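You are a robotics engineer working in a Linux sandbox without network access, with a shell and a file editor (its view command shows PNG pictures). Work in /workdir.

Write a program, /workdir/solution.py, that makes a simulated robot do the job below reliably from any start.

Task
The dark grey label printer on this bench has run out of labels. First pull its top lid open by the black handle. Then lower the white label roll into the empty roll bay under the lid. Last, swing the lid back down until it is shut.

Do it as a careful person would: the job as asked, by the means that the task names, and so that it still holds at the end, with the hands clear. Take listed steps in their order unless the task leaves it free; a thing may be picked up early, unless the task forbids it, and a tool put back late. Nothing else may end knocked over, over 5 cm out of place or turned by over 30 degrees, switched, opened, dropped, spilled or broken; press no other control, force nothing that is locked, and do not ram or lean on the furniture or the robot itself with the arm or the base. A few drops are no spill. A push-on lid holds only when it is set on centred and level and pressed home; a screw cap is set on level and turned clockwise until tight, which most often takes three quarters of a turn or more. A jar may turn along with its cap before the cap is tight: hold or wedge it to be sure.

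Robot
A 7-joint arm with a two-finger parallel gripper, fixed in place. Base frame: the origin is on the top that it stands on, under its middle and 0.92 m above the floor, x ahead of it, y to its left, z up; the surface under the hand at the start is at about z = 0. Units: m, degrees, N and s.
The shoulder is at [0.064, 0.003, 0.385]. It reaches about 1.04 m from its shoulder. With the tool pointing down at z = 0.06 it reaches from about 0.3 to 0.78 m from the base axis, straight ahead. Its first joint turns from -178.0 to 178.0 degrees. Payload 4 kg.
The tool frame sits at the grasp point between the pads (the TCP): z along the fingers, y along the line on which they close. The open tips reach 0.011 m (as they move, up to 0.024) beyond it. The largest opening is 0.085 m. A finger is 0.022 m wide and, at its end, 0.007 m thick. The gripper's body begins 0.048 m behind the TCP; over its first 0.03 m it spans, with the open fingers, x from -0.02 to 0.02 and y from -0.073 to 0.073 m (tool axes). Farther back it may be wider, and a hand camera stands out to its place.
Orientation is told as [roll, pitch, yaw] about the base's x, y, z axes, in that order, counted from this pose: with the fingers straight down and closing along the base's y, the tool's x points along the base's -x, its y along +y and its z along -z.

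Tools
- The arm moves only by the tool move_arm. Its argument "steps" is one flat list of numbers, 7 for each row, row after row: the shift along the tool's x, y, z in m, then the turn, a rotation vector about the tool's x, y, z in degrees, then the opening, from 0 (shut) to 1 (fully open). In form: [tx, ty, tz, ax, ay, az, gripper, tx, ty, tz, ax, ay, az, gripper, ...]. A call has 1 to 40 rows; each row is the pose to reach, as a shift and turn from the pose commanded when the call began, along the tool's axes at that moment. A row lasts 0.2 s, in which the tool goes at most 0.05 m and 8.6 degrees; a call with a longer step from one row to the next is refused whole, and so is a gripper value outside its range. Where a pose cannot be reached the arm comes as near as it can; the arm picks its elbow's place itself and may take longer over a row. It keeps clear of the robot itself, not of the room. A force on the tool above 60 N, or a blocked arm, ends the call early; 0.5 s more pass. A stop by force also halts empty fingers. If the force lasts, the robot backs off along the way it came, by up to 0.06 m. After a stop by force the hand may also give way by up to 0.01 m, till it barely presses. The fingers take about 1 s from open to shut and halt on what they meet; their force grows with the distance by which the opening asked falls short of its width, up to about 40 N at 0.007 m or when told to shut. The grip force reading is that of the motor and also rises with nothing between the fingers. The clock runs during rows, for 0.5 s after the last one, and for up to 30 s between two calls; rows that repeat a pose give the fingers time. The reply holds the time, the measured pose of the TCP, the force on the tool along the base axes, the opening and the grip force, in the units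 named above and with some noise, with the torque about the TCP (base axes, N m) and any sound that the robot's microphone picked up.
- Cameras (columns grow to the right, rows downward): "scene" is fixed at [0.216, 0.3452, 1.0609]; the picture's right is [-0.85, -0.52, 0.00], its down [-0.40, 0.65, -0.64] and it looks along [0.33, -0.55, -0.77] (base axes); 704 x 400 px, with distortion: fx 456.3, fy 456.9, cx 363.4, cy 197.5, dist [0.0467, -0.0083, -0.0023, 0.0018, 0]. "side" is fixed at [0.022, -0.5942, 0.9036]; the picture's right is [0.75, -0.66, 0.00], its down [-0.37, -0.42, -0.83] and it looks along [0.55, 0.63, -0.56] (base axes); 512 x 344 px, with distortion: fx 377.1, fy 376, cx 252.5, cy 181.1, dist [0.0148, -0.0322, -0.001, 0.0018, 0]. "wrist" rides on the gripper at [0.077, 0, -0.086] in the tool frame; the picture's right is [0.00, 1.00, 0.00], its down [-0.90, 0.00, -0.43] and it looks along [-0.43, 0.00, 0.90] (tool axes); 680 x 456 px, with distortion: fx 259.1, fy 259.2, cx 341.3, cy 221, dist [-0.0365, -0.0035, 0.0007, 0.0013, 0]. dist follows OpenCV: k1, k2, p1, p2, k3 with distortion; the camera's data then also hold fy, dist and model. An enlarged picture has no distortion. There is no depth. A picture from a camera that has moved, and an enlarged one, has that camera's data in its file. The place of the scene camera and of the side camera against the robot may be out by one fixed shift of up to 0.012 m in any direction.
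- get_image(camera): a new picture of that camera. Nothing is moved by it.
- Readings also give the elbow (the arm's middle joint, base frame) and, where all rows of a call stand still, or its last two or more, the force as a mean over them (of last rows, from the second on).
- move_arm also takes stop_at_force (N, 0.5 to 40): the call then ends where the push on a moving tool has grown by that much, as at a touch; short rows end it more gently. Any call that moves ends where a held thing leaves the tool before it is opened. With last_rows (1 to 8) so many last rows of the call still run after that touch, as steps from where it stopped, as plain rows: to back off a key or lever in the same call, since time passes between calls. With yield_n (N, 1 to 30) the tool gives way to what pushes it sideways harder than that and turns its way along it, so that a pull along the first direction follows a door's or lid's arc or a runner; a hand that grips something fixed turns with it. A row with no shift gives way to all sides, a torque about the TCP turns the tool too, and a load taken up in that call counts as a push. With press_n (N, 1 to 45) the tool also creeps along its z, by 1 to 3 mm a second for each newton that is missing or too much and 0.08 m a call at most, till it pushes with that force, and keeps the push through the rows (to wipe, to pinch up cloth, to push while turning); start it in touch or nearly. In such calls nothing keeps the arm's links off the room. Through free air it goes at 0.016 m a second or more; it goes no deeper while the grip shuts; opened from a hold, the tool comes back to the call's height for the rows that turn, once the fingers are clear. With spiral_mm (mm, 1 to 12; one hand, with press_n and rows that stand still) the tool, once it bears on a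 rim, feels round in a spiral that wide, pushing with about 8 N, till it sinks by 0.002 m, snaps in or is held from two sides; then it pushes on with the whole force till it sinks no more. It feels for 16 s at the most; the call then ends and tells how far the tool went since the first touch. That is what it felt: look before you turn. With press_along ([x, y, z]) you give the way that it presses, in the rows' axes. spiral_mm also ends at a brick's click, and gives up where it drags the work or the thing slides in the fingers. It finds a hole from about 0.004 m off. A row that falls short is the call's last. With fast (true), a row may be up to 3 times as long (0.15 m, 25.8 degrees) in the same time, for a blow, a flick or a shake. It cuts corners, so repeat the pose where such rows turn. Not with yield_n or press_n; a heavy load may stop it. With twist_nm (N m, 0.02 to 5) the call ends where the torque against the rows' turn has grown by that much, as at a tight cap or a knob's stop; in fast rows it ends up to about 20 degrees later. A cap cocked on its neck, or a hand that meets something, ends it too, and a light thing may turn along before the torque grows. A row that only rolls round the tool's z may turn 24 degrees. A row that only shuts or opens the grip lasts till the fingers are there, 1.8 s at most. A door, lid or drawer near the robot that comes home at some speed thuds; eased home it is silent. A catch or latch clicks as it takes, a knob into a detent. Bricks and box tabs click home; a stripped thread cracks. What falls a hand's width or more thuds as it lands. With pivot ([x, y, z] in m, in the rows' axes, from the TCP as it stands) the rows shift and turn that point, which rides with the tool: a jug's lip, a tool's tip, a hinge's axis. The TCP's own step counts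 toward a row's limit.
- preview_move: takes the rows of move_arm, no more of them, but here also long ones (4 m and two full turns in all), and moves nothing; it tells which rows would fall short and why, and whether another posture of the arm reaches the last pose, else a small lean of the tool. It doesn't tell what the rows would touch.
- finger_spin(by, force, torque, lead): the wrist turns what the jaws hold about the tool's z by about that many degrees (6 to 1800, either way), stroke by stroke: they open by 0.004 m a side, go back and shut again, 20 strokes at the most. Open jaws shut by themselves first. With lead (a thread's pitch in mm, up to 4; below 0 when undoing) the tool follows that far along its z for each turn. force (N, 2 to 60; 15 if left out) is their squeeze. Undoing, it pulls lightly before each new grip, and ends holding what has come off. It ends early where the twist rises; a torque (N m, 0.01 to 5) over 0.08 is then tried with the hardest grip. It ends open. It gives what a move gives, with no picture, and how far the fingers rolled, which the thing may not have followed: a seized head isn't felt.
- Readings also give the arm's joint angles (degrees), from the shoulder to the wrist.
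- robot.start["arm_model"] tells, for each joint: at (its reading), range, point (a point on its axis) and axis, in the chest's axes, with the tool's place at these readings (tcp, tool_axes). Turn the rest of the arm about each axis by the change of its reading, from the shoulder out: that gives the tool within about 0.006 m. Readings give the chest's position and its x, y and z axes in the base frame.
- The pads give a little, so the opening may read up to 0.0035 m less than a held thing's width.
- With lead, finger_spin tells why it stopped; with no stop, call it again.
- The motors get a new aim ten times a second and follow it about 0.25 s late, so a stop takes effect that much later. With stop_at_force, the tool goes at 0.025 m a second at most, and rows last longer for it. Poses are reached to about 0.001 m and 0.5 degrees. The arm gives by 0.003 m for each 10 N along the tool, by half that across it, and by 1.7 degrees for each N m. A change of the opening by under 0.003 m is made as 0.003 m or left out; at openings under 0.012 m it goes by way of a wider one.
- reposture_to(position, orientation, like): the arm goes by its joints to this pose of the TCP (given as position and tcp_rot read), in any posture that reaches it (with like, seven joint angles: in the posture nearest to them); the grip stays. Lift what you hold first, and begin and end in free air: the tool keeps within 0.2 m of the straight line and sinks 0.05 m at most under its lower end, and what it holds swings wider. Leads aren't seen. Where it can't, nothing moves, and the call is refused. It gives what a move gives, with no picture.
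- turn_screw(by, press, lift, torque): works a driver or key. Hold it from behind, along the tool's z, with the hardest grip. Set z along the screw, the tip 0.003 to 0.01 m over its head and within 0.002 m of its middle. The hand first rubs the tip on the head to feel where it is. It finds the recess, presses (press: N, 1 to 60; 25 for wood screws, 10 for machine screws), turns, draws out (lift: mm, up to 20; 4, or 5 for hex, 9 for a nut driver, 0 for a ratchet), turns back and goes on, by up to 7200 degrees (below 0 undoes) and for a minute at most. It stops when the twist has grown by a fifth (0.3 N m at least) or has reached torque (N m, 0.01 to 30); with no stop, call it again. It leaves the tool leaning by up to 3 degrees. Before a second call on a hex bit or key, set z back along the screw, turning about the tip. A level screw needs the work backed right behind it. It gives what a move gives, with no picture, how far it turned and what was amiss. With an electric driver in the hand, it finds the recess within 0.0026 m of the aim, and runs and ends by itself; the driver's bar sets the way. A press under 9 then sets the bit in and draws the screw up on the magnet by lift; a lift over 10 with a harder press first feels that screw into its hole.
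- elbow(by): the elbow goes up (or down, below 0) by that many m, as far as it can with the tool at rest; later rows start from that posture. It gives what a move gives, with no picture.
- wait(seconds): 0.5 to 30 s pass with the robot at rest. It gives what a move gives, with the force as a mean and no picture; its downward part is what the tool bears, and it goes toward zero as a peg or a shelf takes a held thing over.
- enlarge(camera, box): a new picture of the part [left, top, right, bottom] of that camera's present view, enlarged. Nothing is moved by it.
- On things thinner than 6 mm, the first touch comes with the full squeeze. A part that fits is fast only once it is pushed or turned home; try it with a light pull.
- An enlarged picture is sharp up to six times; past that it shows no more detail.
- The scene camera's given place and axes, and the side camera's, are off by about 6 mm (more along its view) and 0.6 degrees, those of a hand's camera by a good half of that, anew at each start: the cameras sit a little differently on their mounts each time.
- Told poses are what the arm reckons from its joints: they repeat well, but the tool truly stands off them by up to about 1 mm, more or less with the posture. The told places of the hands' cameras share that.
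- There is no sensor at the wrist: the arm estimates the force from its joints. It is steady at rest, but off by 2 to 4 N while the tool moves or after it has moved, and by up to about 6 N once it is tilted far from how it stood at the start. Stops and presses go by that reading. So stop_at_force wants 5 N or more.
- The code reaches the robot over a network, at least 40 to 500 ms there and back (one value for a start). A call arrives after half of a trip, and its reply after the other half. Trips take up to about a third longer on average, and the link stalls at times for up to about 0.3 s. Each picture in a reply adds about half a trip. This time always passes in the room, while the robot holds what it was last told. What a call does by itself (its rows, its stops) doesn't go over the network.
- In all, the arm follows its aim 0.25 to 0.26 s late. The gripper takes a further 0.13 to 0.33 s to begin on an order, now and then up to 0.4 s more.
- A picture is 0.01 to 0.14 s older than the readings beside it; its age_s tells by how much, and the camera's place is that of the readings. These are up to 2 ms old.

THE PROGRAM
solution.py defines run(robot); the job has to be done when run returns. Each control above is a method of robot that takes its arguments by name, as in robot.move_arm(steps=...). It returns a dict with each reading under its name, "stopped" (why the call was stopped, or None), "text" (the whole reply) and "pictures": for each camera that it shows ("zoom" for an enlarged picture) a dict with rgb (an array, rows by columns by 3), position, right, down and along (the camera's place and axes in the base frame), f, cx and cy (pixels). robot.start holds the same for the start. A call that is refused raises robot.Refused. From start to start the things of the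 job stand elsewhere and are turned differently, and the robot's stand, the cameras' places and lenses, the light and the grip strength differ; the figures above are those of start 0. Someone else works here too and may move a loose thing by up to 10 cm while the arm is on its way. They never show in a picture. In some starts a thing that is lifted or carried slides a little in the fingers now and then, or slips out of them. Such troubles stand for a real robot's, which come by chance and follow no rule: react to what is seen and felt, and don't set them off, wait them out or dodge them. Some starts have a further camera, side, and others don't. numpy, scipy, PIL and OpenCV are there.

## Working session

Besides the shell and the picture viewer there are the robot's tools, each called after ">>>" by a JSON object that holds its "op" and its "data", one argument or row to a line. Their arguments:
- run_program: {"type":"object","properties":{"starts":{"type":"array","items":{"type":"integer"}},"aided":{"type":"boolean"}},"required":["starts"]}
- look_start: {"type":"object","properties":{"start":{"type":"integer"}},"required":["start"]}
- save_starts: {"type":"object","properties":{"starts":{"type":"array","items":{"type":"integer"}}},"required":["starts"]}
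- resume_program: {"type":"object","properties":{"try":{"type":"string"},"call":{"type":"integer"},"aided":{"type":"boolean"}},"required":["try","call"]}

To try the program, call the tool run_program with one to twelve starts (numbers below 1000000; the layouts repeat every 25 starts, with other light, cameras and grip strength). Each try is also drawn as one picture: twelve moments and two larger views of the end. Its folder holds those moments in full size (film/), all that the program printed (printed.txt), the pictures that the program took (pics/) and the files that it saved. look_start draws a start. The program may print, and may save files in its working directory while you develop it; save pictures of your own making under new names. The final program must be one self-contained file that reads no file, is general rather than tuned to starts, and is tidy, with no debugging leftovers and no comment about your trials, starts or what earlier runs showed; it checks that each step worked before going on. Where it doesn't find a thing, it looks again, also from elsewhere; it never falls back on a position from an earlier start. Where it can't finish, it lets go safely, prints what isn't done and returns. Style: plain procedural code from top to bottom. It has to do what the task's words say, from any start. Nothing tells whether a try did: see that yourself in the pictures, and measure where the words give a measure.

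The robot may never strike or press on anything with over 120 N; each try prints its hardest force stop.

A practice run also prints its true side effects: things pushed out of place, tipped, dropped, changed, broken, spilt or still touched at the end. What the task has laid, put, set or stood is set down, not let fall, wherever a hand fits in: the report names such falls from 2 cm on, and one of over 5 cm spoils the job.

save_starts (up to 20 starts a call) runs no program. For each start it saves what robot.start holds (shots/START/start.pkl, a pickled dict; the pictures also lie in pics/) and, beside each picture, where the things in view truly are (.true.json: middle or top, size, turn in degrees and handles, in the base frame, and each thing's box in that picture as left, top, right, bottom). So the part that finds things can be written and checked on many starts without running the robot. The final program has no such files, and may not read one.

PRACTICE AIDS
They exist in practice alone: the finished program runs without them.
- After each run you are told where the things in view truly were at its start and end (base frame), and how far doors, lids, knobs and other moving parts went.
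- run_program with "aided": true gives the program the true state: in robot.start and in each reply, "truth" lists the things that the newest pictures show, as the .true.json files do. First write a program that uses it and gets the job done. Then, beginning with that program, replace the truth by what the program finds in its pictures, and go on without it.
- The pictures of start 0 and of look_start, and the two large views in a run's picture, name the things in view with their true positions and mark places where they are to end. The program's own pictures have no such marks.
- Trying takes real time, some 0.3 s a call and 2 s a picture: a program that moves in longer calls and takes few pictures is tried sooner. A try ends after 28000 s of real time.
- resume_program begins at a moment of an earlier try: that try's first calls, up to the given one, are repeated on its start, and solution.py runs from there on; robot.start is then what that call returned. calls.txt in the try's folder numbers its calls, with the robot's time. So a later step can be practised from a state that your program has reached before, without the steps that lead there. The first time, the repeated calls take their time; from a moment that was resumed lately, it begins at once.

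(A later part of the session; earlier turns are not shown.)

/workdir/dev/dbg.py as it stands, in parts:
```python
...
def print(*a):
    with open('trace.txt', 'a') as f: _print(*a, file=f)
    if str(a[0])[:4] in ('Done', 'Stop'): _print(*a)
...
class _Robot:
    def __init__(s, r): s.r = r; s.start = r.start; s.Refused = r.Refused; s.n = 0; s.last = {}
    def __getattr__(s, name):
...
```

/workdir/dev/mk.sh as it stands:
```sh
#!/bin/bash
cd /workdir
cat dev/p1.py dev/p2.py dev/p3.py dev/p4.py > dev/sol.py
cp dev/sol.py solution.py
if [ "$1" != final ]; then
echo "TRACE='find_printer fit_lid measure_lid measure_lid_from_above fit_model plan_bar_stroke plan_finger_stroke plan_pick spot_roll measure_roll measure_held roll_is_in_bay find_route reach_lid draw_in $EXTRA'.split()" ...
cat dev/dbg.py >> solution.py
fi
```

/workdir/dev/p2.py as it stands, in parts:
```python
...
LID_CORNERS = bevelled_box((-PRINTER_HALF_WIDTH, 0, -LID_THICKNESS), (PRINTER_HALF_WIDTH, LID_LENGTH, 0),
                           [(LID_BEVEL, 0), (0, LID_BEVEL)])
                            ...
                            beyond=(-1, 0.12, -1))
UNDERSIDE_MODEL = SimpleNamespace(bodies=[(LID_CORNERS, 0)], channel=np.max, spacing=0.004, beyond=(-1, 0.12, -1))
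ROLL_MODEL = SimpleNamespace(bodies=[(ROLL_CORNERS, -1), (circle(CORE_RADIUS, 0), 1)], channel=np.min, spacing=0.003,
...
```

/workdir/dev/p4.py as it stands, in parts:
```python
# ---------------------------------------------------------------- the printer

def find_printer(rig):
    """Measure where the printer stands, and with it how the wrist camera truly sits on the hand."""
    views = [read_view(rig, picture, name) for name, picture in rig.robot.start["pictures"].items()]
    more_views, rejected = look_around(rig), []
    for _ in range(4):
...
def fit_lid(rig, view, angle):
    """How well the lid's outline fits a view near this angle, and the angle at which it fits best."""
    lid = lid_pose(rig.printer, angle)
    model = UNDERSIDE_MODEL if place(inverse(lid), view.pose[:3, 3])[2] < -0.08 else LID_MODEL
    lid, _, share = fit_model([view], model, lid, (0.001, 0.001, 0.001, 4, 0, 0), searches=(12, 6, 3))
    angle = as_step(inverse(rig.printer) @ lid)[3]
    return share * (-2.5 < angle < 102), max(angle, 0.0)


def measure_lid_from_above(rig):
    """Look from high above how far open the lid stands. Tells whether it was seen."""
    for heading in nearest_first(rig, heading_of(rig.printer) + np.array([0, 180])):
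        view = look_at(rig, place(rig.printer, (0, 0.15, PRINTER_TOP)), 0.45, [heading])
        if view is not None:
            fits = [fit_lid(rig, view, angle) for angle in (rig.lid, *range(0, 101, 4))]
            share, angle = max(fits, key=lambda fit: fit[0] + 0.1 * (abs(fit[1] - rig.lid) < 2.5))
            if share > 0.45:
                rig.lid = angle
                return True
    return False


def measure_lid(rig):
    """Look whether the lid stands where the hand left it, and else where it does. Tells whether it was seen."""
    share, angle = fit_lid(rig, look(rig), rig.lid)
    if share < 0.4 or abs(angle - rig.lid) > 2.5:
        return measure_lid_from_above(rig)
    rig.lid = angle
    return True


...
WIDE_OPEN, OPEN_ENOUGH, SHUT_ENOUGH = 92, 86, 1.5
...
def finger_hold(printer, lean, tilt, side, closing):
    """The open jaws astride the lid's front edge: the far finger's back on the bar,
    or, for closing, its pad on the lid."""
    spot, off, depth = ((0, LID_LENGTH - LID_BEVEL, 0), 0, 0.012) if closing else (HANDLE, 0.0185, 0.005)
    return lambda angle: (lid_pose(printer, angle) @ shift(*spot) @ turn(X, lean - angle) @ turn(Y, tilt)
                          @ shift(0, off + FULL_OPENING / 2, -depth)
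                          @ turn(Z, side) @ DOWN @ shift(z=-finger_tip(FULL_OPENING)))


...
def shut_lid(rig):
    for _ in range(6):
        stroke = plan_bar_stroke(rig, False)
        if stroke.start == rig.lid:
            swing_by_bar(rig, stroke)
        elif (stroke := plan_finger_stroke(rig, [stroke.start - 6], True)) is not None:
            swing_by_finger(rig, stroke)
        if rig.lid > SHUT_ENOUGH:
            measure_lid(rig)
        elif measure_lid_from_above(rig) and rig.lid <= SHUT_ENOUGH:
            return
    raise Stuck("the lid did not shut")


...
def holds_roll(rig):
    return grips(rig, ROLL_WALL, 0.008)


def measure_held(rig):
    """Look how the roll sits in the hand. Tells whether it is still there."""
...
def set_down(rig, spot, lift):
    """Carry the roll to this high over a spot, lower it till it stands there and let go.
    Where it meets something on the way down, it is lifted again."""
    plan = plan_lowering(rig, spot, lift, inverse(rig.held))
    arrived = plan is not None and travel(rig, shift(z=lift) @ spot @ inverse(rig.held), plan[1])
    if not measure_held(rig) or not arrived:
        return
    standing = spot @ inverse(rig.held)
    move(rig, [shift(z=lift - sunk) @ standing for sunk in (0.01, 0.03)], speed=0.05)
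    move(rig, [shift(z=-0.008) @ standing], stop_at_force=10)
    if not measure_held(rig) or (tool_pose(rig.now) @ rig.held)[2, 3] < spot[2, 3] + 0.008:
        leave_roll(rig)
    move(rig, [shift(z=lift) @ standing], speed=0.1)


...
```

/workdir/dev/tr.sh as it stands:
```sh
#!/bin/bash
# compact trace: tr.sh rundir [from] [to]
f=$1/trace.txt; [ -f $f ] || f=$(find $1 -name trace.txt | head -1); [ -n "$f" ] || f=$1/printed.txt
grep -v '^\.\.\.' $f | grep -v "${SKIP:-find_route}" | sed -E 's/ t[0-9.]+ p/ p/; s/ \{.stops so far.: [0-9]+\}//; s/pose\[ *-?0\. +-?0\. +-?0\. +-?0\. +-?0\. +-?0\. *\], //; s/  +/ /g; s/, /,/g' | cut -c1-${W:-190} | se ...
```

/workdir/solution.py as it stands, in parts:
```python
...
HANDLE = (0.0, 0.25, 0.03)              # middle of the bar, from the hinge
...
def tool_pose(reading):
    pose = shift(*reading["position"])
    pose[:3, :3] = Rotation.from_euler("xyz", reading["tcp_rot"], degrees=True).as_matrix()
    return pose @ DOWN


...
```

>>> {"op": "run_program", "data": {
  "starts": [31,37,50,51,52,53,54,55,57,58,59,61],
  "aided": true
}}

```text
start 31: the program ran to its end; ended at 244 s after 97 calls; force stops 0; side effects: none; picture: runs/015_start31/film.png
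truly, at the start (base frame, m): invoice label printer lid middle [0.516, -0.233, 0.261], turned to -0.0 degrees (shut 0.0, open 100.0); label roll middle [0.008, -0.814, 0.052], turned -9.0 degrees
truly, at the end (base frame, m): invoice label printer lid middle [0.516, -0.233, 0.261], turned to -0.0 degrees (shut 0.0, open 100.0); label roll middle [0.524, -0.241, 0.142], turned 81.0 degrees
truly, parts that move: invoice label printer lid turns from 0 (shut) to 100 (open) degrees: -0 at the start, -0 to 90.3 on the way, -0 at the end
Done: the roll stands in the bay and the lid is shut.

start 37: the program ran to its end; ended at 155 s after 69 calls; force stops 0; side effects: none; picture: runs/015_start37/film.png
truly, at the start (base frame, m): invoice label printer lid middle [0.516, 0.333, 0.261], turned to -0.0 degrees (shut 0.0, open 100.0); label roll middle [0.348, 0.016, 0.052], turned 8.0 degrees
truly, at the end (base frame, m): invoice label printer lid middle [0.516, 0.333, 0.261], turned to -0.0 degrees (shut 0.0, open 100.0); label roll middle [0.524, 0.324, 0.142], turned 128.0 degrees
truly, parts that move: invoice label printer lid turns from 0 (shut) to 100 (open) degrees: -0 at the start, -0 to 91.5 on the way, -0 at the end
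Done: the roll stands in the bay and the lid is shut.

start 50: the program ran to its end; ended at 160 s after 71 calls; force stops 0; side effects: none; picture: runs/015_start50/film.png
truly, at the start (base frame, m): invoice label printer lid middle [0.65, -0.08, 0.261], turned to -0.0 degrees (shut 0.0, open 100.0); label roll middle [0.423, -0.077, 0.052], turned 135.0 degrees
truly, at the end (base frame, m): invoice label printer lid middle [0.65, -0.08, 0.261], turned to -0.0 degrees (shut 0.0, open 100.0); label roll middle [0.651, -0.091, 0.142], turned 75.0 degrees
truly, parts that move: invoice label printer lid turns from 0 (shut) to 100 (open) degrees: -0 at the start, -0 to 91.1 on the way, -0 at the end
Done: the roll stands in the bay and the lid is shut.

start 51: the program ran to its end; ended at 168 s after 72 calls; force stops 0; side effects: none; picture: runs/015_start51/film.png
truly, at the start (base frame, m): invoice label printer lid middle [0.516, 0.403, 0.261], turned to -0.0 degrees (shut 0.0, open 100.0); label roll middle [0.29, -0.13, 0.052], turned -123.0 degrees
truly, at the end (base frame, m): invoice label printer lid middle [0.516, 0.403, 0.261], turned to -0.0 degrees (shut 0.0, open 100.0); label roll middle [0.524, 0.396, 0.142], turned 31.0 degrees
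truly, parts that move: invoice label printer lid turns from 0 (shut) to 100 (open) degrees: -0 at the start, -0 to 91.5 on the way, -0 at the end
Done: the roll stands in the bay and the lid is shut.

start 52: the program ran to its end; ended at 164 s after 69 calls; force stops 0; side effects: none; picture: runs/015_start52/film.png
truly, at the start (base frame, m): invoice label printer lid middle [0.587, 0.191, 0.261], turned to -0.0 degrees (shut 0.0, open 100.0); label roll middle [0.324, 0.058, 0.052], turned -71.0 degrees
truly, at the end (base frame, m): invoice label printer lid middle [0.587, 0.191, 0.261], turned to -0.0 degrees (shut 0.0, open 100.0); label roll middle [0.597, 0.182, 0.142], turned 49.0 degrees
truly, parts that move: invoice label printer lid turns from 0 (shut) to 100 (open) degrees: -0 at the start, -0 to 87.5 on the way, -0 at the end
Done: the roll stands in the bay and the lid is shut.

start 53: the program ran to its end; ended at 190 s after 83 calls; force stops 0; side effects: none; picture: runs/015_start53/film.png
truly, at the start (base frame, m): invoice label printer lid middle [0.445, 0.304, 0.261], turned to -0.0 degrees (shut 0.0, open 100.0); label roll middle [0.685, 0.15, 0.052], turned -170.0 degrees
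truly, at the end (base frame, m): invoice label printer lid middle [0.445, 0.304, 0.261], turned to -0.0 degrees (shut 0.0, open 100.0); label roll middle [0.454, 0.312, 0.142], turned 129.0 degrees
truly, parts that move: invoice label printer lid turns from 0 (shut) to 100 (open) degrees: -0 at the start, -0 to 90.6 on the way, -0 at the end
Done: the roll stands in the bay and the lid is shut.

start 54: the program ran to its end; ended at 191 s after 86 calls; force stops 0; side effects: none; picture: runs/015_start54/film.png
truly, at the start (base frame, m): invoice label printer lid middle [0.657, 0.191, 0.261], turned to -0.0 degrees (shut 0.0, open 100.0); label roll middle [0.515, -0.106, 0.052], turned 125.0 degrees
truly, at the end (base frame, m): invoice label printer lid middle [0.657, 0.191, 0.261], turned to -0.0 degrees (shut 0.0, open 100.0); label roll middle [0.664, 0.184, 0.142], turned -173.0 degrees
truly, parts that move: invoice label printer lid turns from 0 (shut) to 100 (open) degrees: -0 at the start, -0 to 90.4 on the way, -0 at the end
Done: the roll stands in the bay and the lid is shut.

start 55: the program ran to its end; ended at 191 s after 85 calls; force stops 0; side effects: none; picture: runs/015_start55/film.png
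truly, at the start (base frame, m): invoice label printer lid middle [0.53, 0.1, 0.261], turned to -0.0 degrees (shut 0.0, open 100.0); label roll middle [0.571, -0.28, 0.052], turned 158.0 degrees
truly, at the end (base frame, m): invoice label printer lid middle [0.53, 0.1, 0.261], turned to -0.0 degrees (shut 0.0, open 100.0); label roll middle [0.542, 0.099, 0.142], turned 99.0 degrees
truly, parts that move: invoice label printer lid turns from 0 (shut) to 100 (open) degrees: -0 at the start, -0 to 90 on the way, -0 at the end; invoice label printer print button slides from 0 (shut) to 4 (open) mm: -0 at the start, -0 to -0 on the way, -0 at the end; invoice label printer power switch turns from 0 (shut) to 90 (open) degrees: -0 at the start, -0 to -0 on the way, -0 at the end
Done: the roll stands in the bay and the lid is shut.

start 57: the program ran to its end; ended at 228 s after 92 calls; force stops 0; side effects: none; picture: runs/015_start57/film.png
truly, at the start (base frame, m): invoice label printer lid middle [0.445, 0.304, 0.261], turned to -0.0 degrees (shut 0.0, open 100.0); label roll middle [0.59, 0.016, 0.052], turned 172.0 degrees
truly, at the end (base frame, m): invoice label printer lid middle [0.445, 0.304, 0.261], turned to -0.0 degrees (shut 0.0, open 100.0); label roll middle [0.452, 0.312, 0.142], turned 127.0 degrees
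truly, parts that move: invoice label printer lid turns from 0 (shut) to 100 (open) degrees: -0 at the start, -0 to 88.1 on the way, -0 at the end
Done: the roll stands in the bay and the lid is shut.

start 58: the program ran to its end; ended at 170 s after 69 calls; force stops 0; side effects: none; picture: runs/015_start58/film.png
truly, at the start (base frame, m): invoice label printer lid middle [0.545, -0.375, 0.261], turned to -0.0 degrees (shut 0.0, open 100.0); label roll middle [0.382, 0.069, 0.052], turned 30.0 degrees
truly, at the end (base frame, m): invoice label printer lid middle [0.545, -0.375, 0.261], turned to -0.0 degrees (shut 0.0, open 100.0); label roll middle [0.538, -0.383, 0.142], turned 17.0 degrees
truly, parts that move: invoice label printer lid turns from 0 (shut) to 100 (open) degrees: -0 at the start, -0 to 92 on the way, -0 at the end; invoice label printer print button slides from 0 (shut) to 4 (open) mm: -0 at the start, -0 to -0 on the way, -0 at the end; invoice label printer power switch turns from 0 (shut) to 90 (open) degrees: -0 at the start, -0 to -0 on the way, -0 at the end
Done: the roll stands in the bay and the lid is shut.

start 59: the program ran to its end; ended at 185 s after 85 calls; force stops 0; side effects: none; picture: runs/015_start59/film.png
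truly, at the start (base frame, m): invoice label printer lid middle [0.445, 0.304, 0.261], turned to -0.0 degrees (shut 0.0, open 100.0); label roll middle [0.745, -0.05, 0.052], turned -175.0 degrees
truly, at the end (base frame, m): invoice label printer lid middle [0.445, 0.304, 0.261], turned to -0.0 degrees (shut 0.0, open 100.0); label roll middle [0.454, 0.312, 0.142], turned -40.0 degrees
truly, parts that move: invoice label printer lid turns from 0 (shut) to 100 (open) degrees: -0 at the start, -0 to 90.4 on the way, -0 at the end
Done: the roll stands in the bay and the lid is shut.

start 61: the program ran to its end; ended at 214 s after 100 calls; force stops 0; side effects: none; picture: runs/015_start61/film.png
truly, at the start (base frame, m): invoice label printer lid middle [0.304, 0.516, 0.261], turned to -0.0 degrees (shut 0.0, open 100.0); label roll middle [0.837, -0.06, 0.052], turned -60.0 degrees
truly, at the end (base frame, m): invoice label printer lid middle [0.304, 0.516, 0.261], turned to -0.0 degrees (shut 0.0, open 100.0); label roll middle [0.313, 0.524, 0.142], turned -58.0 degrees
truly, parts that move: invoice label printer lid turns from 0 (shut) to 100 (open) degrees: -0 at the start, -0 to 90.5 on the way, -0 at the end; invoice label printer print button slides from 0 (shut) to 4 (open) mm: -0 at the start, -0 to -0 on the way, -0 at the end
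Done: the roll stands in the bay and the lid is shut.
```

```bash
cd /workdir; python3 dev/sum.py 'runs/015*'; for d in runs/015*; do echo -n "$(basename $d):$(ls $d/pics | grep -c '000_side.png') "; done; echo; grep -h -B1 -A3 'STOP' runs/015_start{31,50,58,59}/trace.txt | grep -v '^#' | cut -c1-160 | grep -v 'op0.01\|op0.02' | head -40
```

```text
015_start31 | P err 0.3,0.1,-0.1,0.21° | lid 69.7:69.8(0.50) | lid 90.3:90.1(0.76) | drawn | lid 63.3:63.5(0.84) | lid -0.0:0.3(0.94,hi) | grip -6 -2 -15 -14 -15 -15 -14 -14 -14 -15 | sh .00 .92 .00 .81 .89 .92 .20 .79
015_start37 | P err 0.2,1.1,0.6,0.17° | lid 91.5:91.5(0.73) | lid -0.0:0.0(0.90,hi) | grip -14 -14 -13 -14 -14 -8 -7 -8 -7 | sh .00 .91 .93 .88 .23 .86
015_start50 | P err -0.3,0.5,1.0,-0.07° | lid 91.0:91.5(0.76) | lid -0.0:0.0(0.86,hi) | grip -14 -14 -14 -15 -14 -14 -14 | sh .00 .88 .95 .98 .08 .80
015_start51 | P err 0.2,0.3,0.6,-0.03° | lid 91.4:91.5(0.78) | lid -0.0:0.0(0.92,hi) | grip -14 -15 -14 -13/2° -13 -13 -14/2° -13 -13 -13 | sh .98 .79 .63 .95 .14 .84
015_start52 | P err -0.2,0.8,0.5,-0.13° | lid 87.5:87.4(0.71) | lid -0.0:0.0(0.60,hi) | grip -14 -15 -14 -15 -10 -3 -4 -4 -4 | sh .00 .97 .95 .90 .22 .81
015_start53 | P err 1.0,-0.6,1.3,-0.22° | lid 69.9:69.7(0.67) | lid 90.6:90.6(0.71) | lid 64.1:64.0(0.87) | lid -0.0:0.4(0.63,hi) | grip -14 -13 -14 -14 -14 -14 -13 -14 | sh .00 .95 .97 .96 .00 .78
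015_start54 | P err -0.6,1.6,0.7,0.01° | lid 75.0:75.4(0.77) | lid 90.4:90.9(0.97) | lid 70.5:70.9(0.89) | lid -0.0:0.0(0.52,hi) | grip -14 -14 -14 -14 -14 -14 -15 -14 -14 | sh .00 .85 .89 .89 .20 .86
015_start55 | P err -1.1,-1.7,-0.3,-0.02° | lid 69.6:70.1(0.74) | lid 90.0:90.5(0.97) | lid 63.5:63.4(0.81) | lid -0.0:0.3(0.80,hi) | grip -15 -15 -15 -15 -14 -15 -14 -15 -14 -14 | sh .00 .87 .94 .94 .15 .79
015_start57 | P err 0.3,-0.2,0.9,0.08° | lid 69.8:69.8(0.70) | lid 88.1:86.2(1.00,hi) | reach_lid=False | lid 87.7:87.9(0.78) | lid 63.3:63.4(0.91) | lid -0.0:0.3(0.90,hi) | grip -14 -14 -14 -14 -14 -17 | sh .00 .85 .95 .95 .13 .81
015_start58 | P err 1.0,-1.7,-0.3,0.12° | lid 91.9:92.2(0.85) | lid -0.0:1.0(0.80,hi) | grip -14 -14 -14 -14 -14 -15 -14 -14 | sh .00 .95 .93 .94 .17 .76
015_start59 | P err -0.6,-1.8,-0.6,0.02° | lid 69.4:69.8(0.61) | lid 90.4:90.7(0.98) | lid 63.8:63.8(0.86) | lid -0.0:0.5(0.62,hi) | grip -15 -16 -15 -15 -15 -15 -15 | sh .00 .92 .92 .91 .22 .83
015_start61 | P err 0.5,-0.4,0.1,-0.31° | lid 65.8:65.9(0.56) | lid 90.5:90.8(0.98) | drawn | lid 60.3:60.3(0.87) | lid -0.0:0.4(0.86,hi) | grip -11 -9 -14 -15 -14 -10 -5 -5 -6 -5 | sh .00 .90 .00 .91 .97 .92 .21 .86
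015_start31:1 015_start37:1 015_start50:1 015_start51:1 015_start52:1 015_start53:1 015_start54:1 015_start55:1 015_start57:1 015_start58:1 015_start59:1 015_start61:1 
67 move_a t166.8 p[0.498, -0.2161, 0.3667] r[0.4, 0.3, -134.9] F[0.5, -0.5, -5.9] op0.0388/25.7 q[-27, 26, -1, 80, 0, 73, 71] TRUE roll ([0.523, -0.24, 0.329], 
68 move_a t175.8 p[0.498, -0.2162, 0.1797] r[0.4, 0.3, -135.0] F[-1.0, -1.6, -5.8] op0.0388/25.6 q[-27, 39, -1, 96, 1, 44, 71] STOP stopped in row 7: the force 
69 wait TRUE roll ([0.524, -0.24, 0.143], 0, 81.0)
--
90 move_a t226.7 p[0.4367, -0.1537, 0.3281] r[28.7, 0.5, -135.0] F[3.3, -1.8, 0.7] op0.0099/25.5 q[-14, 5, -4, 126, 34, 29, 29] TRUE lid 4.2
91 move_a t231.5 p[0.4344, -0.1509, 0.3095] r[32.3, 0.5, -135.0] F[3.7, -4.0, -1.1] op0.0097/26.3 q[-9, 6, -1, 131, 51, 24, 9] STOP stopped in row 17: the force
--
49 move_a t107.4 p[0.6499, -0.0561, 0.3662] r[-0.3, 0.2, -179.8] F[-1.1, -0.9, -5.0] op0.0387/32.3 q[-5, 41, 2, 53, -1, 85, 6] TRUE roll ([0.65, -0.091, 0.328],
50 move_a t116.1 p[0.6501, -0.0563, 0.1802] r[-0.1, 0.1, -179.8] F[-2.0, -0.1, -2.9] op0.0387/32.8 q[-5, 50, 1, 71, -1, 58, 7] STOP stopped in row 7: the force 
--
47 move_a t112.2 p[0.5602, -0.3592, 0.3666] r[0.0, -0.2, 135.2] F[-0.1, 0.1, -5.9] op0.0389/33.6 q[-36, 46, 0, 44, 0, 90, -9] TRUE roll ([0.536, -0.383, 0.329],
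48 move_a t121.0 p[0.5604, -0.3589, 0.18] r[0.1, -0.2, 135.3] F[0.7, 0.0, -4.8] op0.0389/33.5 q[-35, 54, 1, 64, -1, 63, -9] STOP stopped in row 7: the force on 
--
55 move_a t120.8 p[0.4289, 0.2856, 0.366] r[-0.1, 0.1, -45.1] F[0.6, 1.7, -5.6] op0.0388/33.6 q[36, 24, -3, 84, 1, 72, 96] TRUE roll ([0.453, 0.311, 0.329], 0, 
56 move_a t129.3 p[0.4287, 0.2856, 0.1792] r[0.0, 0.1, -45.1] F[0.9, -0.6, -5.2] op0.0388/34.0 q[36, 37, -2, 100, 2, 43, 96] STOP stopped in row 7: the force on
57 wait TRUE roll ([0.453, 0.312, 0.142], 0, -40.0)
--
78 move_a t171.8 p[0.3639, 0.2257, 0.3278] r[30.0, -13.0, -52.7] F[5.9, 1.1, 2.4] op0.0096/33.5 q[44, 1, -7, 133, 45, 26, 42] TRUE lid 4.3
79 move_a t175.8 p[0.3615, 0.2231, 0.3089] r[32.9, -12.5, -53.3] F[2.9, -0.1, 1.5] op0.0096/33.8 q[45, 2, -6, 138, 64, 21, 21] STOP stopped in row 17: the force
```

```bash
cd /workdir; SKIP='find_route\|fit_lid' W=230 dev/tr.sh runs/015_start57 | sed -n '14,48p;72,100p'; grep -A1 -n '^3[0-9] move' runs/015_start57/trace.txt | grep fit_lid
```

```text
15 move_a p[0.4363,0.231,0.4607] r[-0.2,0.0,-14.0] F[2.7,0.0,1.1] op0.0212/0.1 q[32,18,0,75,0,87,135]
16 repost p[0.391,0.2348,0.4115] r[15.6,-1.7,-26.6] F[0.9,-1.2,0.0] op0.0212/0.2 q[29,4,0,104,-8,59,128]
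17 repost p[0.3422,0.2001,0.3635] r[30.0,0.1,-45.0] F[2.1,-0.4,1.3] op0.0212/0.0 q[27,-10,0,132,-18,30,121]
18 move_a p[0.3635,0.2223,0.3109] r[29.9,0.1,-44.9] F[2.0,-0.1,0.9] op0.0212/0.2 q[30,1,0,135,-28,17,130]
# reach_lid -> True
19 move_a p[0.3628,0.2214,0.3108] r[29.8,0.2,-45.1] F[-1.4,-3.5,1.0] op0.0096/37.5 q[30,1,0,135,-27,17,130]
20 move_a p[0.5017,0.3599,0.5305] r[4.7,-0.1,-45.5] F[-5.5,-3.5,0.6] op0.01/37.3 q[39,37,0,31,-1,107,96] TRUE lid 69.7
21 move_a p[0.5018,0.36,0.5307] r[4.8,0.0,-45.5] F[-0.7,-0.8,-0.7] op0.0212/0.0 q[39,37,0,31,-1,107,96] TRUE lid 69.8
22 move_a p[0.4946,0.3534,0.5856] r[19.9,-0.1,-45.1] F[1.7,0.9,1.5] op0.0212/0.1 q[37,22,-1,49,-2,89,97]
# measure_lid -> True
# lidnow 69.8
# plan_bar_stroke -> {'hold': {'lean': -75,'side': 180,'tilt': 15},'width': '0.021','start': '69.845','end': '70','tip_over': '15','strain': '16.925','joints': '[50,22,0,52,17,88,85]'}
# plan_finger_stroke -> {'hold': {'lean': -8,'side': 180,'tilt': 0},'width': '0.085','start': '69.845','end': '92.000','tip_over': '15','strain': '32.561','joints': '[36,9,0,70,-4,78,99]'}
25 move_a p[0.4948,0.3533,0.5864] r[20.0,-0.1,-45.0] F[-0.3,-1.1,1.0] op0.0853/0.0 q[37,22,-1,49,-2,89,97]
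26 repost p[0.4511,0.3087,0.5714] r[23.0,0.0,-45.0] F[1.4,-0.5,2.4] op0.0853/0.1 q[34,10,-2,70,-3,78,99]
27 move_a p[0.4563,0.3149,0.512] r[8.0,0.0,-45.1] F[2.6,-1.6,1.4] op0.0853/0.0 q[36,21,-2,61,0,90,96]
# reach_lid -> True
28 move_a p[0.5281,0.3862,0.5224] r[8.7,-0.1,-45.1] F[-2.7,-2.7,5.9] op0.0853/0.1 q[39,40,-2,27,0,104,95] TRUE lid 88.0
29 move_a p[0.528,0.3861,0.5224] r[8.7,-0.1,-45.1] F[-2.2,-2.5,6.1] op0.0853/0.1 q[39,40,-2,28,0,104,95] TRUE lid 88.1
30 move_a p[0.5173,0.3749,0.5749] r[22.9,0.0,-45.0] F[2.9,-1.3,-0.4] op0.0853/0.1 q[36,24,-4,49,-1,84,96]
33 repost p[0.3889,0.2409,0.623] r[11.8,-1.4,-45.2] F[0.7,-0.8,2.3] op0.0853/0.1 q[35,8,0,59,0,101,99]
# measure_lid_from_above -> True [2.9s]
# lidnow 86.2
# measure_lid -> True [3.0s]
# lidnow 86.2
36 move_a p[0.3893,0.2411,0.6229] r[11.7,-1.4,-45.2] F[0.6,-0.9,2.3] op0.0532/0.1 q[35,8,0,59,0,101,99]
# spot_roll -> pose[0.592 0.004 0.104 0. 0. 0. ]
38 repost p[0.613,-0.0325,0.2651] r[0.1,0.2,-60.0] F[2.7,0.5,1.3] op0.0532/0.1 q[-3,40,1,75,-1,65,124]
# spot_roll -> pose[0.586 0.018 0.104 0. 0. 0. ]
# share roll 1.00
# measure_roll -> pose[0.5896 0.016 0.1038 0. 0. 0. ]
# plan_pick -> (pose[ 0.5896 0.016 0.1038 0. 0. 180. ],0,0,[-2,46,0,88,0,46,2]) [1.0s]
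41 repost p[0.6047,-0.0269,0.2061] r[0.0,-0.1,-120.1] F[-0.1,-1.6,0.4] op0.0532/0.1 q[-2,43,2,82,-1,56,64]
42 repost p[0.5896,-0.0194,0.1507] r[-0.1,-0.1,-179.8] F[1.5,-0.9,2.2] op0.0532/0.0 q[-2,46,1,88,-1,46,3]
# spot_roll -> None
# share roll 0.81
# roll_is_in_bay -> True
# plan_bar_stroke -> {'hold': {'lean': -75,'side': 0,'tilt': 0},'width': '0.021','start': '70.231','end': '0','tip_over': '15','strain': '31.601','joints': '[38,23,0,48,-3,90,-83]'}
# plan_finger_stroke -> {'hold': {'lean': -9,'side': 0,'tilt': 0},'width': '0.085','start': '86.231','end': '64.231','tip_over': '15','strain': '9.321','joints': '[37,18,0,55,-3,83,-82]'}
64 move_a p[0.4282,0.287,0.3972] r[0.1,0.0,135.1] F[0.6,0.1,0.1] op0.0853/0.1 q[39,22,1,80,0,78,-82]
65 repost p[0.4282,0.2377,0.467] r[0.0,0.0,135.1] F[1.0,0.0,0.5] op0.0853/0.1 q[34,17,2,75,-1,88,-77]
66 repost p[0.4719,0.3361,0.6494] r[-29.5,0.8,135.0] F[1.7,-2.4,0.0] op0.0853/0.0 q[38,12,1,55,-3,84,-82]
67 repost p[0.4918,0.3509,0.5919] r[-23.6,0.1,135.0] F[0.8,-2.0,0.6] op0.0853/0.0 q[38,18,1,55,-3,83,-82]
68 move_a p[0.5048,0.3635,0.5509] r[-9.4,-0.1,135.2] F[0.1,-1.6,3.6] op0.0853/0.1 q[39,34,2,33,-2,104,-83] STOP stopped in row 5: the force on the tool changed by as much as was asked; the commanded pose now lies on the ro TRUE li
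69 move_a p[0.4957,0.3541,0.5915] r[-23.2,0.3,134.9] F[3.0,-0.1,1.0] op0.0853/0.0 q[38,19,1,53,-3,84,-83]
# reach_lid -> False
# measure_lid -> True
# lidnow 87.9
# plan_bar_stroke -> {'hold': {'lean': -75,'side': 0,'tilt': 0},'width': '0.021','start': '69.893','end': '0','tip_over': '15','strain': '24.113','joints': '[38,22,0,49,-3,89,-83]'}
# plan_finger_stroke -> {'hold': {'lean': -7,'side': 0,'tilt': 0},'width': '0.085','start': '87.893','end': '63.893','tip_over': '15','strain': '23.908','joints': '[37,21,0,49,-3,87,-83]'}
72 move_a p[0.4959,0.3541,0.5911] r[-23.1,0.3,134.9] F[3.0,-0.1,0.9] op0.0853/0.0 q[38,20,1,53,-3,84,-83]
73 repost p[0.4985,0.3568,0.5941] r[-22.1,0.2,134.9] F[-0.1,-2.2,0.4] op0.0853/0.1 q[38,21,1,50,-3,87,-83]
74 move_a p[0.5116,0.3698,0.5366] r[-7.2,-0.1,135.0] F[1.4,-0.8,0.7] op0.0853/0.1 q[39,38,2,29,-2,106,-84]
# reach_lid -> True
75 move_a p[0.4307,0.2886,0.5085] r[-7.3,-0.1,135.0] F[3.4,0.9,1.2] op0.0853/0.2 q[38,16,1,69,-2,88,-82] TRUE lid 63.4
76 move_a p[0.4305,0.2887,0.5084] r[-7.2,-0.1,135.0] F[2.4,0.0,1.0] op0.0853/0.4 q[38,16,1,69,-2,88,-82]
77 move_a p[0.4224,0.2798,0.568] r[-22.2,0.2,135.0] F[2.0,-1.4,-0.2] op0.0853/0.0 q[36,4,1,76,-4,77,-80] TRUE lid 63.3
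# measure_lid -> True
# lidnow 63.4
# plan_bar_stroke -> {'hold': {'lean': -69,'side': 0,'tilt': -15},'width': '0.021','start': '63.359','end': '0','tip_over': '15','strain': '13.806','joints': '[25,21,0,55,-21,90,-69]'} [1.3s]
80 move_a p[0.4224,0.28,0.5676] r[-22.1,0.3,135.1] F[2.1,-1.3,-0.2] op0.0212/0.0 q[36,4,1,76,-4,77,-80]
81 repost p[0.4687,0.3112,0.6298] r[-26.7,-11.1,141.6] F[1.0,-1.4,0.5] op0.0212/0.1 q[27,15,3,55,-22,90,-69]
82 repost p[0.4887,0.3203,0.5761] r[-21.1,-14.2,140.4] F[2.2,-0.5,0.1] op0.0212/0.0 q[24,21,0,55,-21,90,-70]
83 move_a p[0.4856,0.3396,0.519] r[-5.7,-14.8,136.7] F[2.7,0.3,1.4] op0.0212/0.1 q[30,33,1,43,-16,103,-77]
41-# fit_lid -> (0.237, 90.117)
```

```bash
cd /workdir; cat > dev/fing.py <<'E'
import sys,glob,re
for run in sorted(glob.glob(sys.argv[1])):
    L=open(run+'/trace.txt').read().split('\n')
    for i,l in enumerate(L):
        if l.startswith('# plan_finger_stroke'):
            h=re.search(r"'lean': (\S+), 'side': (\d+), 'tilt': (\S+)}.*'start': '([\d.]+)', 'end': '([\d.]+)'",l).groups()
            out=[]
            for m in L[i+1:i+16]:
                if m.startswith('# measure_lid') or m.startswith('# fit_lid'): break
                if 'move_a' in m:
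                    t=re.search(r'TRUE lid (\S+)',m); out.append(re.search(r'F\[[^]]*\]',m).group(0).replace(' ','')+('STOP' if 'STOP' in m else '')+(f'->{t.group(1)}' if t else ''))
            print(run[5:],*h,' '.join(out[1:]))
E
python3 dev/fing.py 'runs/01[45]*' | awk '$5<$6'
```

```text
014_start28 -8 180 0 70.171 92.000 F[-1.7,1.9,0.5] F[-1.7,0.0,1.8]->90.5 F[-0.7,-0.1,2.4] F[0.2,2.3,-1.1]->90.6
014_start29 -13 180 -15 77.444 92.000 F[-0.7,0.1,-0.3] F[-2.7,2.6,2.6]->89.8 F[-2.7,2.0,2.8]->89.9 F[-0.1,-0.4,0.1]->90.4
014_start30 -8 180 0 69.497 92.000 F[1.1,0.8,2.4] F[-1.5,2.7,6.0]->89.3 F[-1.2,2.7,5.0]->89.6 F[1.5,1.5,1.1]->89.9
014_start31 -13 0 0 69.739 92.000 F[-0.3,-1.1,-0.6] F[-2.4,0.3,1.0]->90.2 F[-2.9,0.1,0.7]->90.3 F[-0.4,-0.7,-0.7]->90.4
014_start32 -8 180 0 69.398 92.000 F[0.1,1.7,1.6] F[-1.7,-0.2,6.4]->89.9 F[-1.6,-0.3,5.8]->90.0 F[-0.5,-0.4,2.0]->90.2
014_start34 -8 180 0 70.452 92.000 F[-1.1,-0.8,1.6] F[-1.5,-1.7,2.4]->90.4 F[-2.2,-1.2,2.7]->90.5 F[-1.0,0.5,1.2]
014_start35 -8 180 0 69.991 92.000 F[1.0,-0.5,0.4] F[-1.0,-2.3,1.7]->90.2 F[-1.7,-2.6,2.1]->90.3 F[0.1,0.8,-0.7]
014_start36 -18 0 0 65.877 92.000 F[1.7,-0.3,-0.9] F[-0.8,-1.2,0.7]->90.3 F[-1.2,-0.6,1.0] F[0.6,1.4,-2.1]->90.7
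015_start31 -13 0 0 69.776 92.000 F[-0.2,-2.0,0.6] F[-2.5,1.1,3.2]->90.1 F[-2.3,0.8,2.6]->90.2 F[-0.9,-1.0,-0.5]->90.3
015_start53 -8 180 0 69.724 92.000 F[0.3,-0.1,-0.3] F[-0.3,-0.1,0.3]->90.5 F[-1.9,-1.3,1.6]->90.6 F[-0.1,1.2,-1.2]
015_start54 -13 180 -15 75.445 92.000 F[-0.9,-2.3,0.4] F[-0.7,2.0,4.3]->90.1 F[-0.4,1.9,4.6] F[1.0,-2.0,-0.6]->90.4
015_start55 -8 180 0 70.082 92.000 F[-2.1,0.3,-0.7] F[-3.0,-0.7,3.7]->89.2 F[-3.1,-0.8,3.6]->89.3 F[-0.1,-1.6,-2.1]->90.0
015_start57 -8 180 0 69.845 92.000 F[2.6,-1.6,1.4] F[-2.7,-2.7,5.9]->88.0 F[-2.2,-2.5,6.1]->88.1 F[2.9,-1.3,-0.4]
015_start59 -8 180 0 69.796 92.000 F[0.4,-1.3,2.1] F[-1.5,-1.8,1.9]->90.3 F[-2.1,-2.1,2.0] F[2.4,0.3,0.3]->90.4
015_start61 -18 180 0 65.933 92.000 F[-1.4,-0.2,1.9] F[-4.9,-1.1,3.6]->90.1 F[-4.7,-1.1,3.2]->90.2 F[-1.3,1.9,-2.0]->90.5
```

```bash
cd /workdir; python3 - <<'E'
def sub(f,a,b):
    s=open(f).read(); assert s.count(a)==1,(f,a,s.count(a)); open(f,'w').write(s.replace(a,b))
sub('dev/p4.py','(HANDLE, 0.0185, 0.005)','(HANDLE, 0.0185, 0.011)')
sub('dev/p2.py','UNDERSIDE_MODEL = SimpleNamespace(bodies=[(LID_CORNERS, 0)]','UNDERSIDE_MODEL = SimpleNamespace(bodies=[(LID_CORNERS, 1)]')
sub('dev/p4.py','''    if not measure_held(rig) or (tool_pose(rig.now) @ rig.held)[2, 3] < spot[2, 3] + 0.008:''','''    if not holds_roll(rig) or rig.now["position"][2] < standing[2, 3] + 0.015:''')
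E
dev/mk.sh; echo "def load_roll(rig): pass" >> solution.py
```

```text
(no output)
```

>>> {"op": "run_program", "data": {
  "starts": [57,55,54,61,56,60],
  "aided": true
}}

```text
start 57: the program ran to its end; ended at 142 s after 53 calls; force stops 0; side effects: none; picture: runs/016_start57/film.png
truly, at the start (base frame, m): invoice label printer lid middle [0.445, 0.304, 0.261], turned to -0.0 degrees (shut 0.0, open 100.0); label roll middle [0.59, 0.016, 0.052], turned 172.0 degrees
truly, at the end (base frame, m): invoice label printer lid middle [0.445, 0.304, 0.261], turned to -0.0 degrees (shut 0.0, open 100.0); label roll middle [0.59, 0.016, 0.052], turned 172.0 degrees
truly, parts that move: invoice label printer lid turns from 0 (shut) to 100 (open) degrees: -0 at the start, -0 to 91.3 on the way, -0 at the end
Done: the roll stands in the bay and the lid is shut.

start 55: the program ran to its end; ended at 125 s after 53 calls; force stops 0; side effects: none; picture: runs/016_start55/film.png
truly, at the start (base frame, m): invoice label printer lid middle [0.53, 0.1, 0.261], turned to -0.0 degrees (shut 0.0, open 100.0); label roll middle [0.571, -0.28, 0.052], turned 158.0 degrees
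truly, at the end (base frame, m): invoice label printer lid middle [0.53, 0.1, 0.261], turned to -0.0 degrees (shut 0.0, open 100.0); label roll middle [0.571, -0.28, 0.052], turned 158.0 degrees
truly, parts that move: invoice label printer lid turns from 0 (shut) to 100 (open) degrees: -0 at the start, -0 to 91 on the way, -0 at the end; invoice label printer print button slides from 0 (shut) to 4 (open) mm: -0 at the start, -0 to -0 on the way, -0 at the end; invoice label printer power switch turns from 0 (shut) to 90 (open) degrees: -0 at the start, -0 to -0 on the way, -0 at the end
Done: the roll stands in the bay and the lid is shut.

start 54: the program ran to its end; ended at 134 s after 55 calls; force stops 0; side effects: none; picture: runs/016_start54/film.png
truly, at the start (base frame, m): invoice label printer lid middle [0.657, 0.191, 0.261], turned to -0.0 degrees (shut 0.0, open 100.0); label roll middle [0.515, -0.106, 0.052], turned 125.0 degrees
truly, at the end (base frame, m): invoice label printer lid middle [0.657, 0.191, 0.261], turned to -0.0 degrees (shut 0.0, open 100.0); label roll middle [0.515, -0.106, 0.052], turned 125.0 degrees
truly, parts that move: invoice label printer lid turns from 0 (shut) to 100 (open) degrees: -0 at the start, -0 to 90.6 on the way, -0 at the end
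Done: the roll stands in the bay and the lid is shut.

start 61: the program ran to its end; ended at 128 s after 55 calls; force stops 0; side effects: none; picture: runs/016_start61/film.png
truly, at the start (base frame, m): invoice label printer lid middle [0.304, 0.516, 0.261], turned to -0.0 degrees (shut 0.0, open 100.0); label roll middle [0.837, -0.06, 0.052], turned -60.0 degrees
truly, at the end (base frame, m): invoice label printer lid middle [0.304, 0.516, 0.261], turned to -0.0 degrees (shut 0.0, open 100.0); label roll middle [0.837, -0.06, 0.052], turned -60.0 degrees
truly, parts that move: invoice label printer lid turns from 0 (shut) to 100 (open) degrees: -0 at the start, -0 to 91 on the way, -0 at the end; invoice label printer print button slides from 0 (shut) to 4 (open) mm: -0 at the start, -0 to -0 on the way, -0 at the end
Done: the roll stands in the bay and the lid is shut.

start 56: the program ran to its end; ended at 131 s after 53 calls; force stops 0; side effects: none; picture: runs/016_start56/film.png
truly, at the start (base frame, m): invoice label printer lid middle [0.516, -0.233, 0.261], turned to -0.0 degrees (shut 0.0, open 100.0); label roll middle [0.008, -0.814, 0.052], turned -9.0 degrees
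truly, at the end (base frame, m): invoice label printer lid middle [0.516, -0.233, 0.261], turned to -0.0 degrees (shut 0.0, open 100.0); label roll middle [0.008, -0.814, 0.052], turned -9.0 degrees
truly, parts that move: invoice label printer lid turns from 0 (shut) to 100 (open) degrees: -0 at the start, -0 to 91.1 on the way, -0 at the end; invoice label printer power switch turns from 0 (shut) to 90 (open) degrees: -0 at the start, -0 to -0 on the way, -0 at the end
Done: the roll stands in the bay and the lid is shut.

start 60: the program ran to its end; ended at 124 s after 53 calls; force stops 0; side effects: none; picture: runs/016_start60/film.png
truly, at the start (base frame, m): invoice label printer lid middle [0.445, 0.304, 0.261], turned to -0.0 degrees (shut 0.0, open 100.0); label roll middle [0.581, -0.197, 0.052], turned -83.0 degrees
truly, at the end (base frame, m): invoice label printer lid middle [0.445, 0.304, 0.261], turned to -0.0 degrees (shut 0.0, open 100.0); label roll middle [0.581, -0.197, 0.052], turned -83.0 degrees
truly, parts that move: invoice label printer lid turns from 0 (shut) to 100 (open) degrees: -0 at the start, -0 to 91.2 on the way, -0 at the end; invoice label printer print button slides from 0 (shut) to 4 (open) mm: -0 at the start, -0 to -0 on the way, -0 at the end; invoice label printer power switch turns from 0 (shut) to 90 (open) degrees: -0 at the start, -0 to -0 on the way, -0 at the end
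Done: the roll stands in the bay and the lid is shut.
```

```bash
cd /workdir; python3 dev/fing.py 'runs/016*'; python3 dev/sum.py 'runs/016*'
```

```text
016_start54 -13 180 -15 77.945 92.000 F[-1.6,-3.2,-0.4] F[-0.8,1.4,2.6]->90.4 F[-0.7,1.5,2.4]->90.5 F[0.8,-1.8,-0.4]->90.6
016_start54 -14 180 -15 91.084 71.084 F[-1.0,-1.2,1.7] F[2.3,-1.2,2.5]->70.5 F[1.4,-0.6,2.6] F[-0.3,-2.4,1.4]
016_start55 -8 180 0 70.146 92.000 F[-1.0,0.1,-1.1] F[-2.6,-1.9,-1.4]->90.9 F[-3.4,-2.0,-1.4]->91.0 F[0.4,-1.9,-2.4]
016_start55 -9 180 0 91.433 63.433 F[-1.2,-1.4,-1.5] F[1.1,-1.0,-1.8]->62.5 F[0.6,-1.0,-1.7] F[0.7,-1.6,-1.2]
016_start56 -13 0 0 69.808 92.000 F[0.0,-0.5,0.3] F[-2.3,1.9,1.6]->90.9 F[-2.5,2.1,1.8] F[0.2,0.4,-1.4]->91.1
016_start56 -14 0 0 91.289 65.289 F[-0.2,0.3,-0.8] F[2.0,-1.7,-1.1]->64.7 F[0.2,-0.9,-1.1] F[-0.4,-0.9,-0.7]
016_start57 -8 180 0 69.710 92.000 F[0.8,-0.5,1.0] F[-2.4,-2.8,2.3]->91.2 F[-2.6,-2.9,2.4] F[1.8,-0.1,-0.2]->91.3
016_start57 -9 180 0 91.200 65.200 F[0.8,0.0,0.5] F[3.1,-1.0,1.8]->64.7 F[2.0,-1.7,1.7]->64.6 F[1.1,-0.9,0.2]
016_start60 -8 180 0 70.148 92.000 F[-1.1,-1.7,1.6] F[-1.9,-2.4,2.2]->91.1 F[-2.3,-2.8,1.7]->91.2 F[-1.9,-0.9,-1.7]
016_start60 -8 180 0 91.761 63.761 F[-1.0,-2.0,1.9] F[1.7,1.3,-0.1]->63.0 F[1.0,0.9,0.1] F[0.2,-1.0,-1.6]
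016_start61 -18 180 0 66.013 92.000 F[-0.9,0.7,2.7] F[-4.7,-1.7,0.7]->90.9 F[-4.7,-1.7,0.4] F[0.0,2.3,-0.2]->91.0
016_start61 -19 180 0 91.304 61.304 F[-0.2,0.6,2.1] F[0.2,2.0,1.5]->60.9 F[-0.3,1.3,1.4] F[-1.4,2.6,-0.9]
016_start54 | P err -0.7,1.6,0.7,0.01° | lid 77.5:77.9(0.75) | lid 90.6:91.1(0.93) | lid 70.5:70.8(0.86) | lid -0.0:0.0(0.52,hi) | grip  | sh 
016_start55 | P err -1.0,-1.7,-0.3,-0.01° | lid 69.6:70.1(0.69) | lid 91.0:91.4(0.93) | lid 62.5:62.7(0.84) | lid -0.0:0.4(0.81,hi) | grip  | sh 
016_start56 | P err 0.0,0.9,0.2,0.09° | lid 69.5:69.8(0.67) | lid 91.1:91.3(0.81) | lid 64.7:64.8(0.83) | lid -0.0:0.4(0.76,hi) | grip  | sh 
016_start57 | P err 0.3,-0.2,0.9,0.08° | lid 69.7:69.7(0.72) | lid 91.3:91.2(0.92) | lid 64.6:64.5(0.90) | lid -0.0:0.7(0.85,hi) | grip  | sh 
016_start60 | P err -0.4,-1.5,0.3,-0.19° | lid 69.7:70.1(0.48) | lid 91.2:91.8(0.90) | lid 63.0:63.2(0.86) | lid -0.0:1.1(0.56,hi) | grip  | sh 
016_start61 | P err 0.7,-0.2,0.1,-0.30° | lid 65.9:66.0(0.58) | lid 91.0:91.3(0.69) | lid 60.9:61.1(0.89) | lid -0.0:0.1(0.79,hi) | grip  | sh 
```

```bash
cd /workdir; python3 - <<'E'
def sub(f,a,b):
    s=open(f).read(); assert s.count(a)==1,(f,a,s.count(a)); open(f,'w').write(s.replace(a,b))
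sub('dev/p4.py','''            share, angle = max(fits, key=lambda fit: fit[0] + 0.1 * (abs(fit[1] - rig.lid) < 2.5))
            if share > 0.45:
''','''            score, angle = max((share + 0.1 * (abs(angle - rig.lid) < LID_TOLERANCE), angle) for share, angle in fits)
            if score > 0.5:
''')
sub('dev/p4.py','abs(angle - rig.lid) > 2.5:','abs(angle - rig.lid) > LID_TOLERANCE:')
sub('dev/p4.py','(-2.5 < angle < 102)','(-LID_TOLERANCE < angle < 100 + LID_TOLERANCE)')
sub('dev/p4.py','measure_lid_from_above(rig) and rig.lid <= SHUT_ENOUGH','measure_lid_from_above(rig) and rig.lid < LID_TOLERANCE')
sub('dev/p4.py','''# ---------------------------------------------------------------- the printer

''','''# ---------------------------------------------------------------- the printer

LID_TOLERANCE = 2.5                     # by how much the lid's angle as seen may be off


''')
sub('dev/dbg.py',"s.start = r.start;","s.start = dict(r.start, pictures={k: v for k, v in r.start['pictures'].items() if not (NOSIDE and k == 'side')});")
E
sed -i 's/^echo "TRACE=/echo "NOSIDE=${NOSIDE:-0}; TRACE=/' dev/mk.sh; NOSIDE=1 dev/mk.sh; python3 -c "import solution; print(solution.NOSIDE)"
```

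```text
1
```

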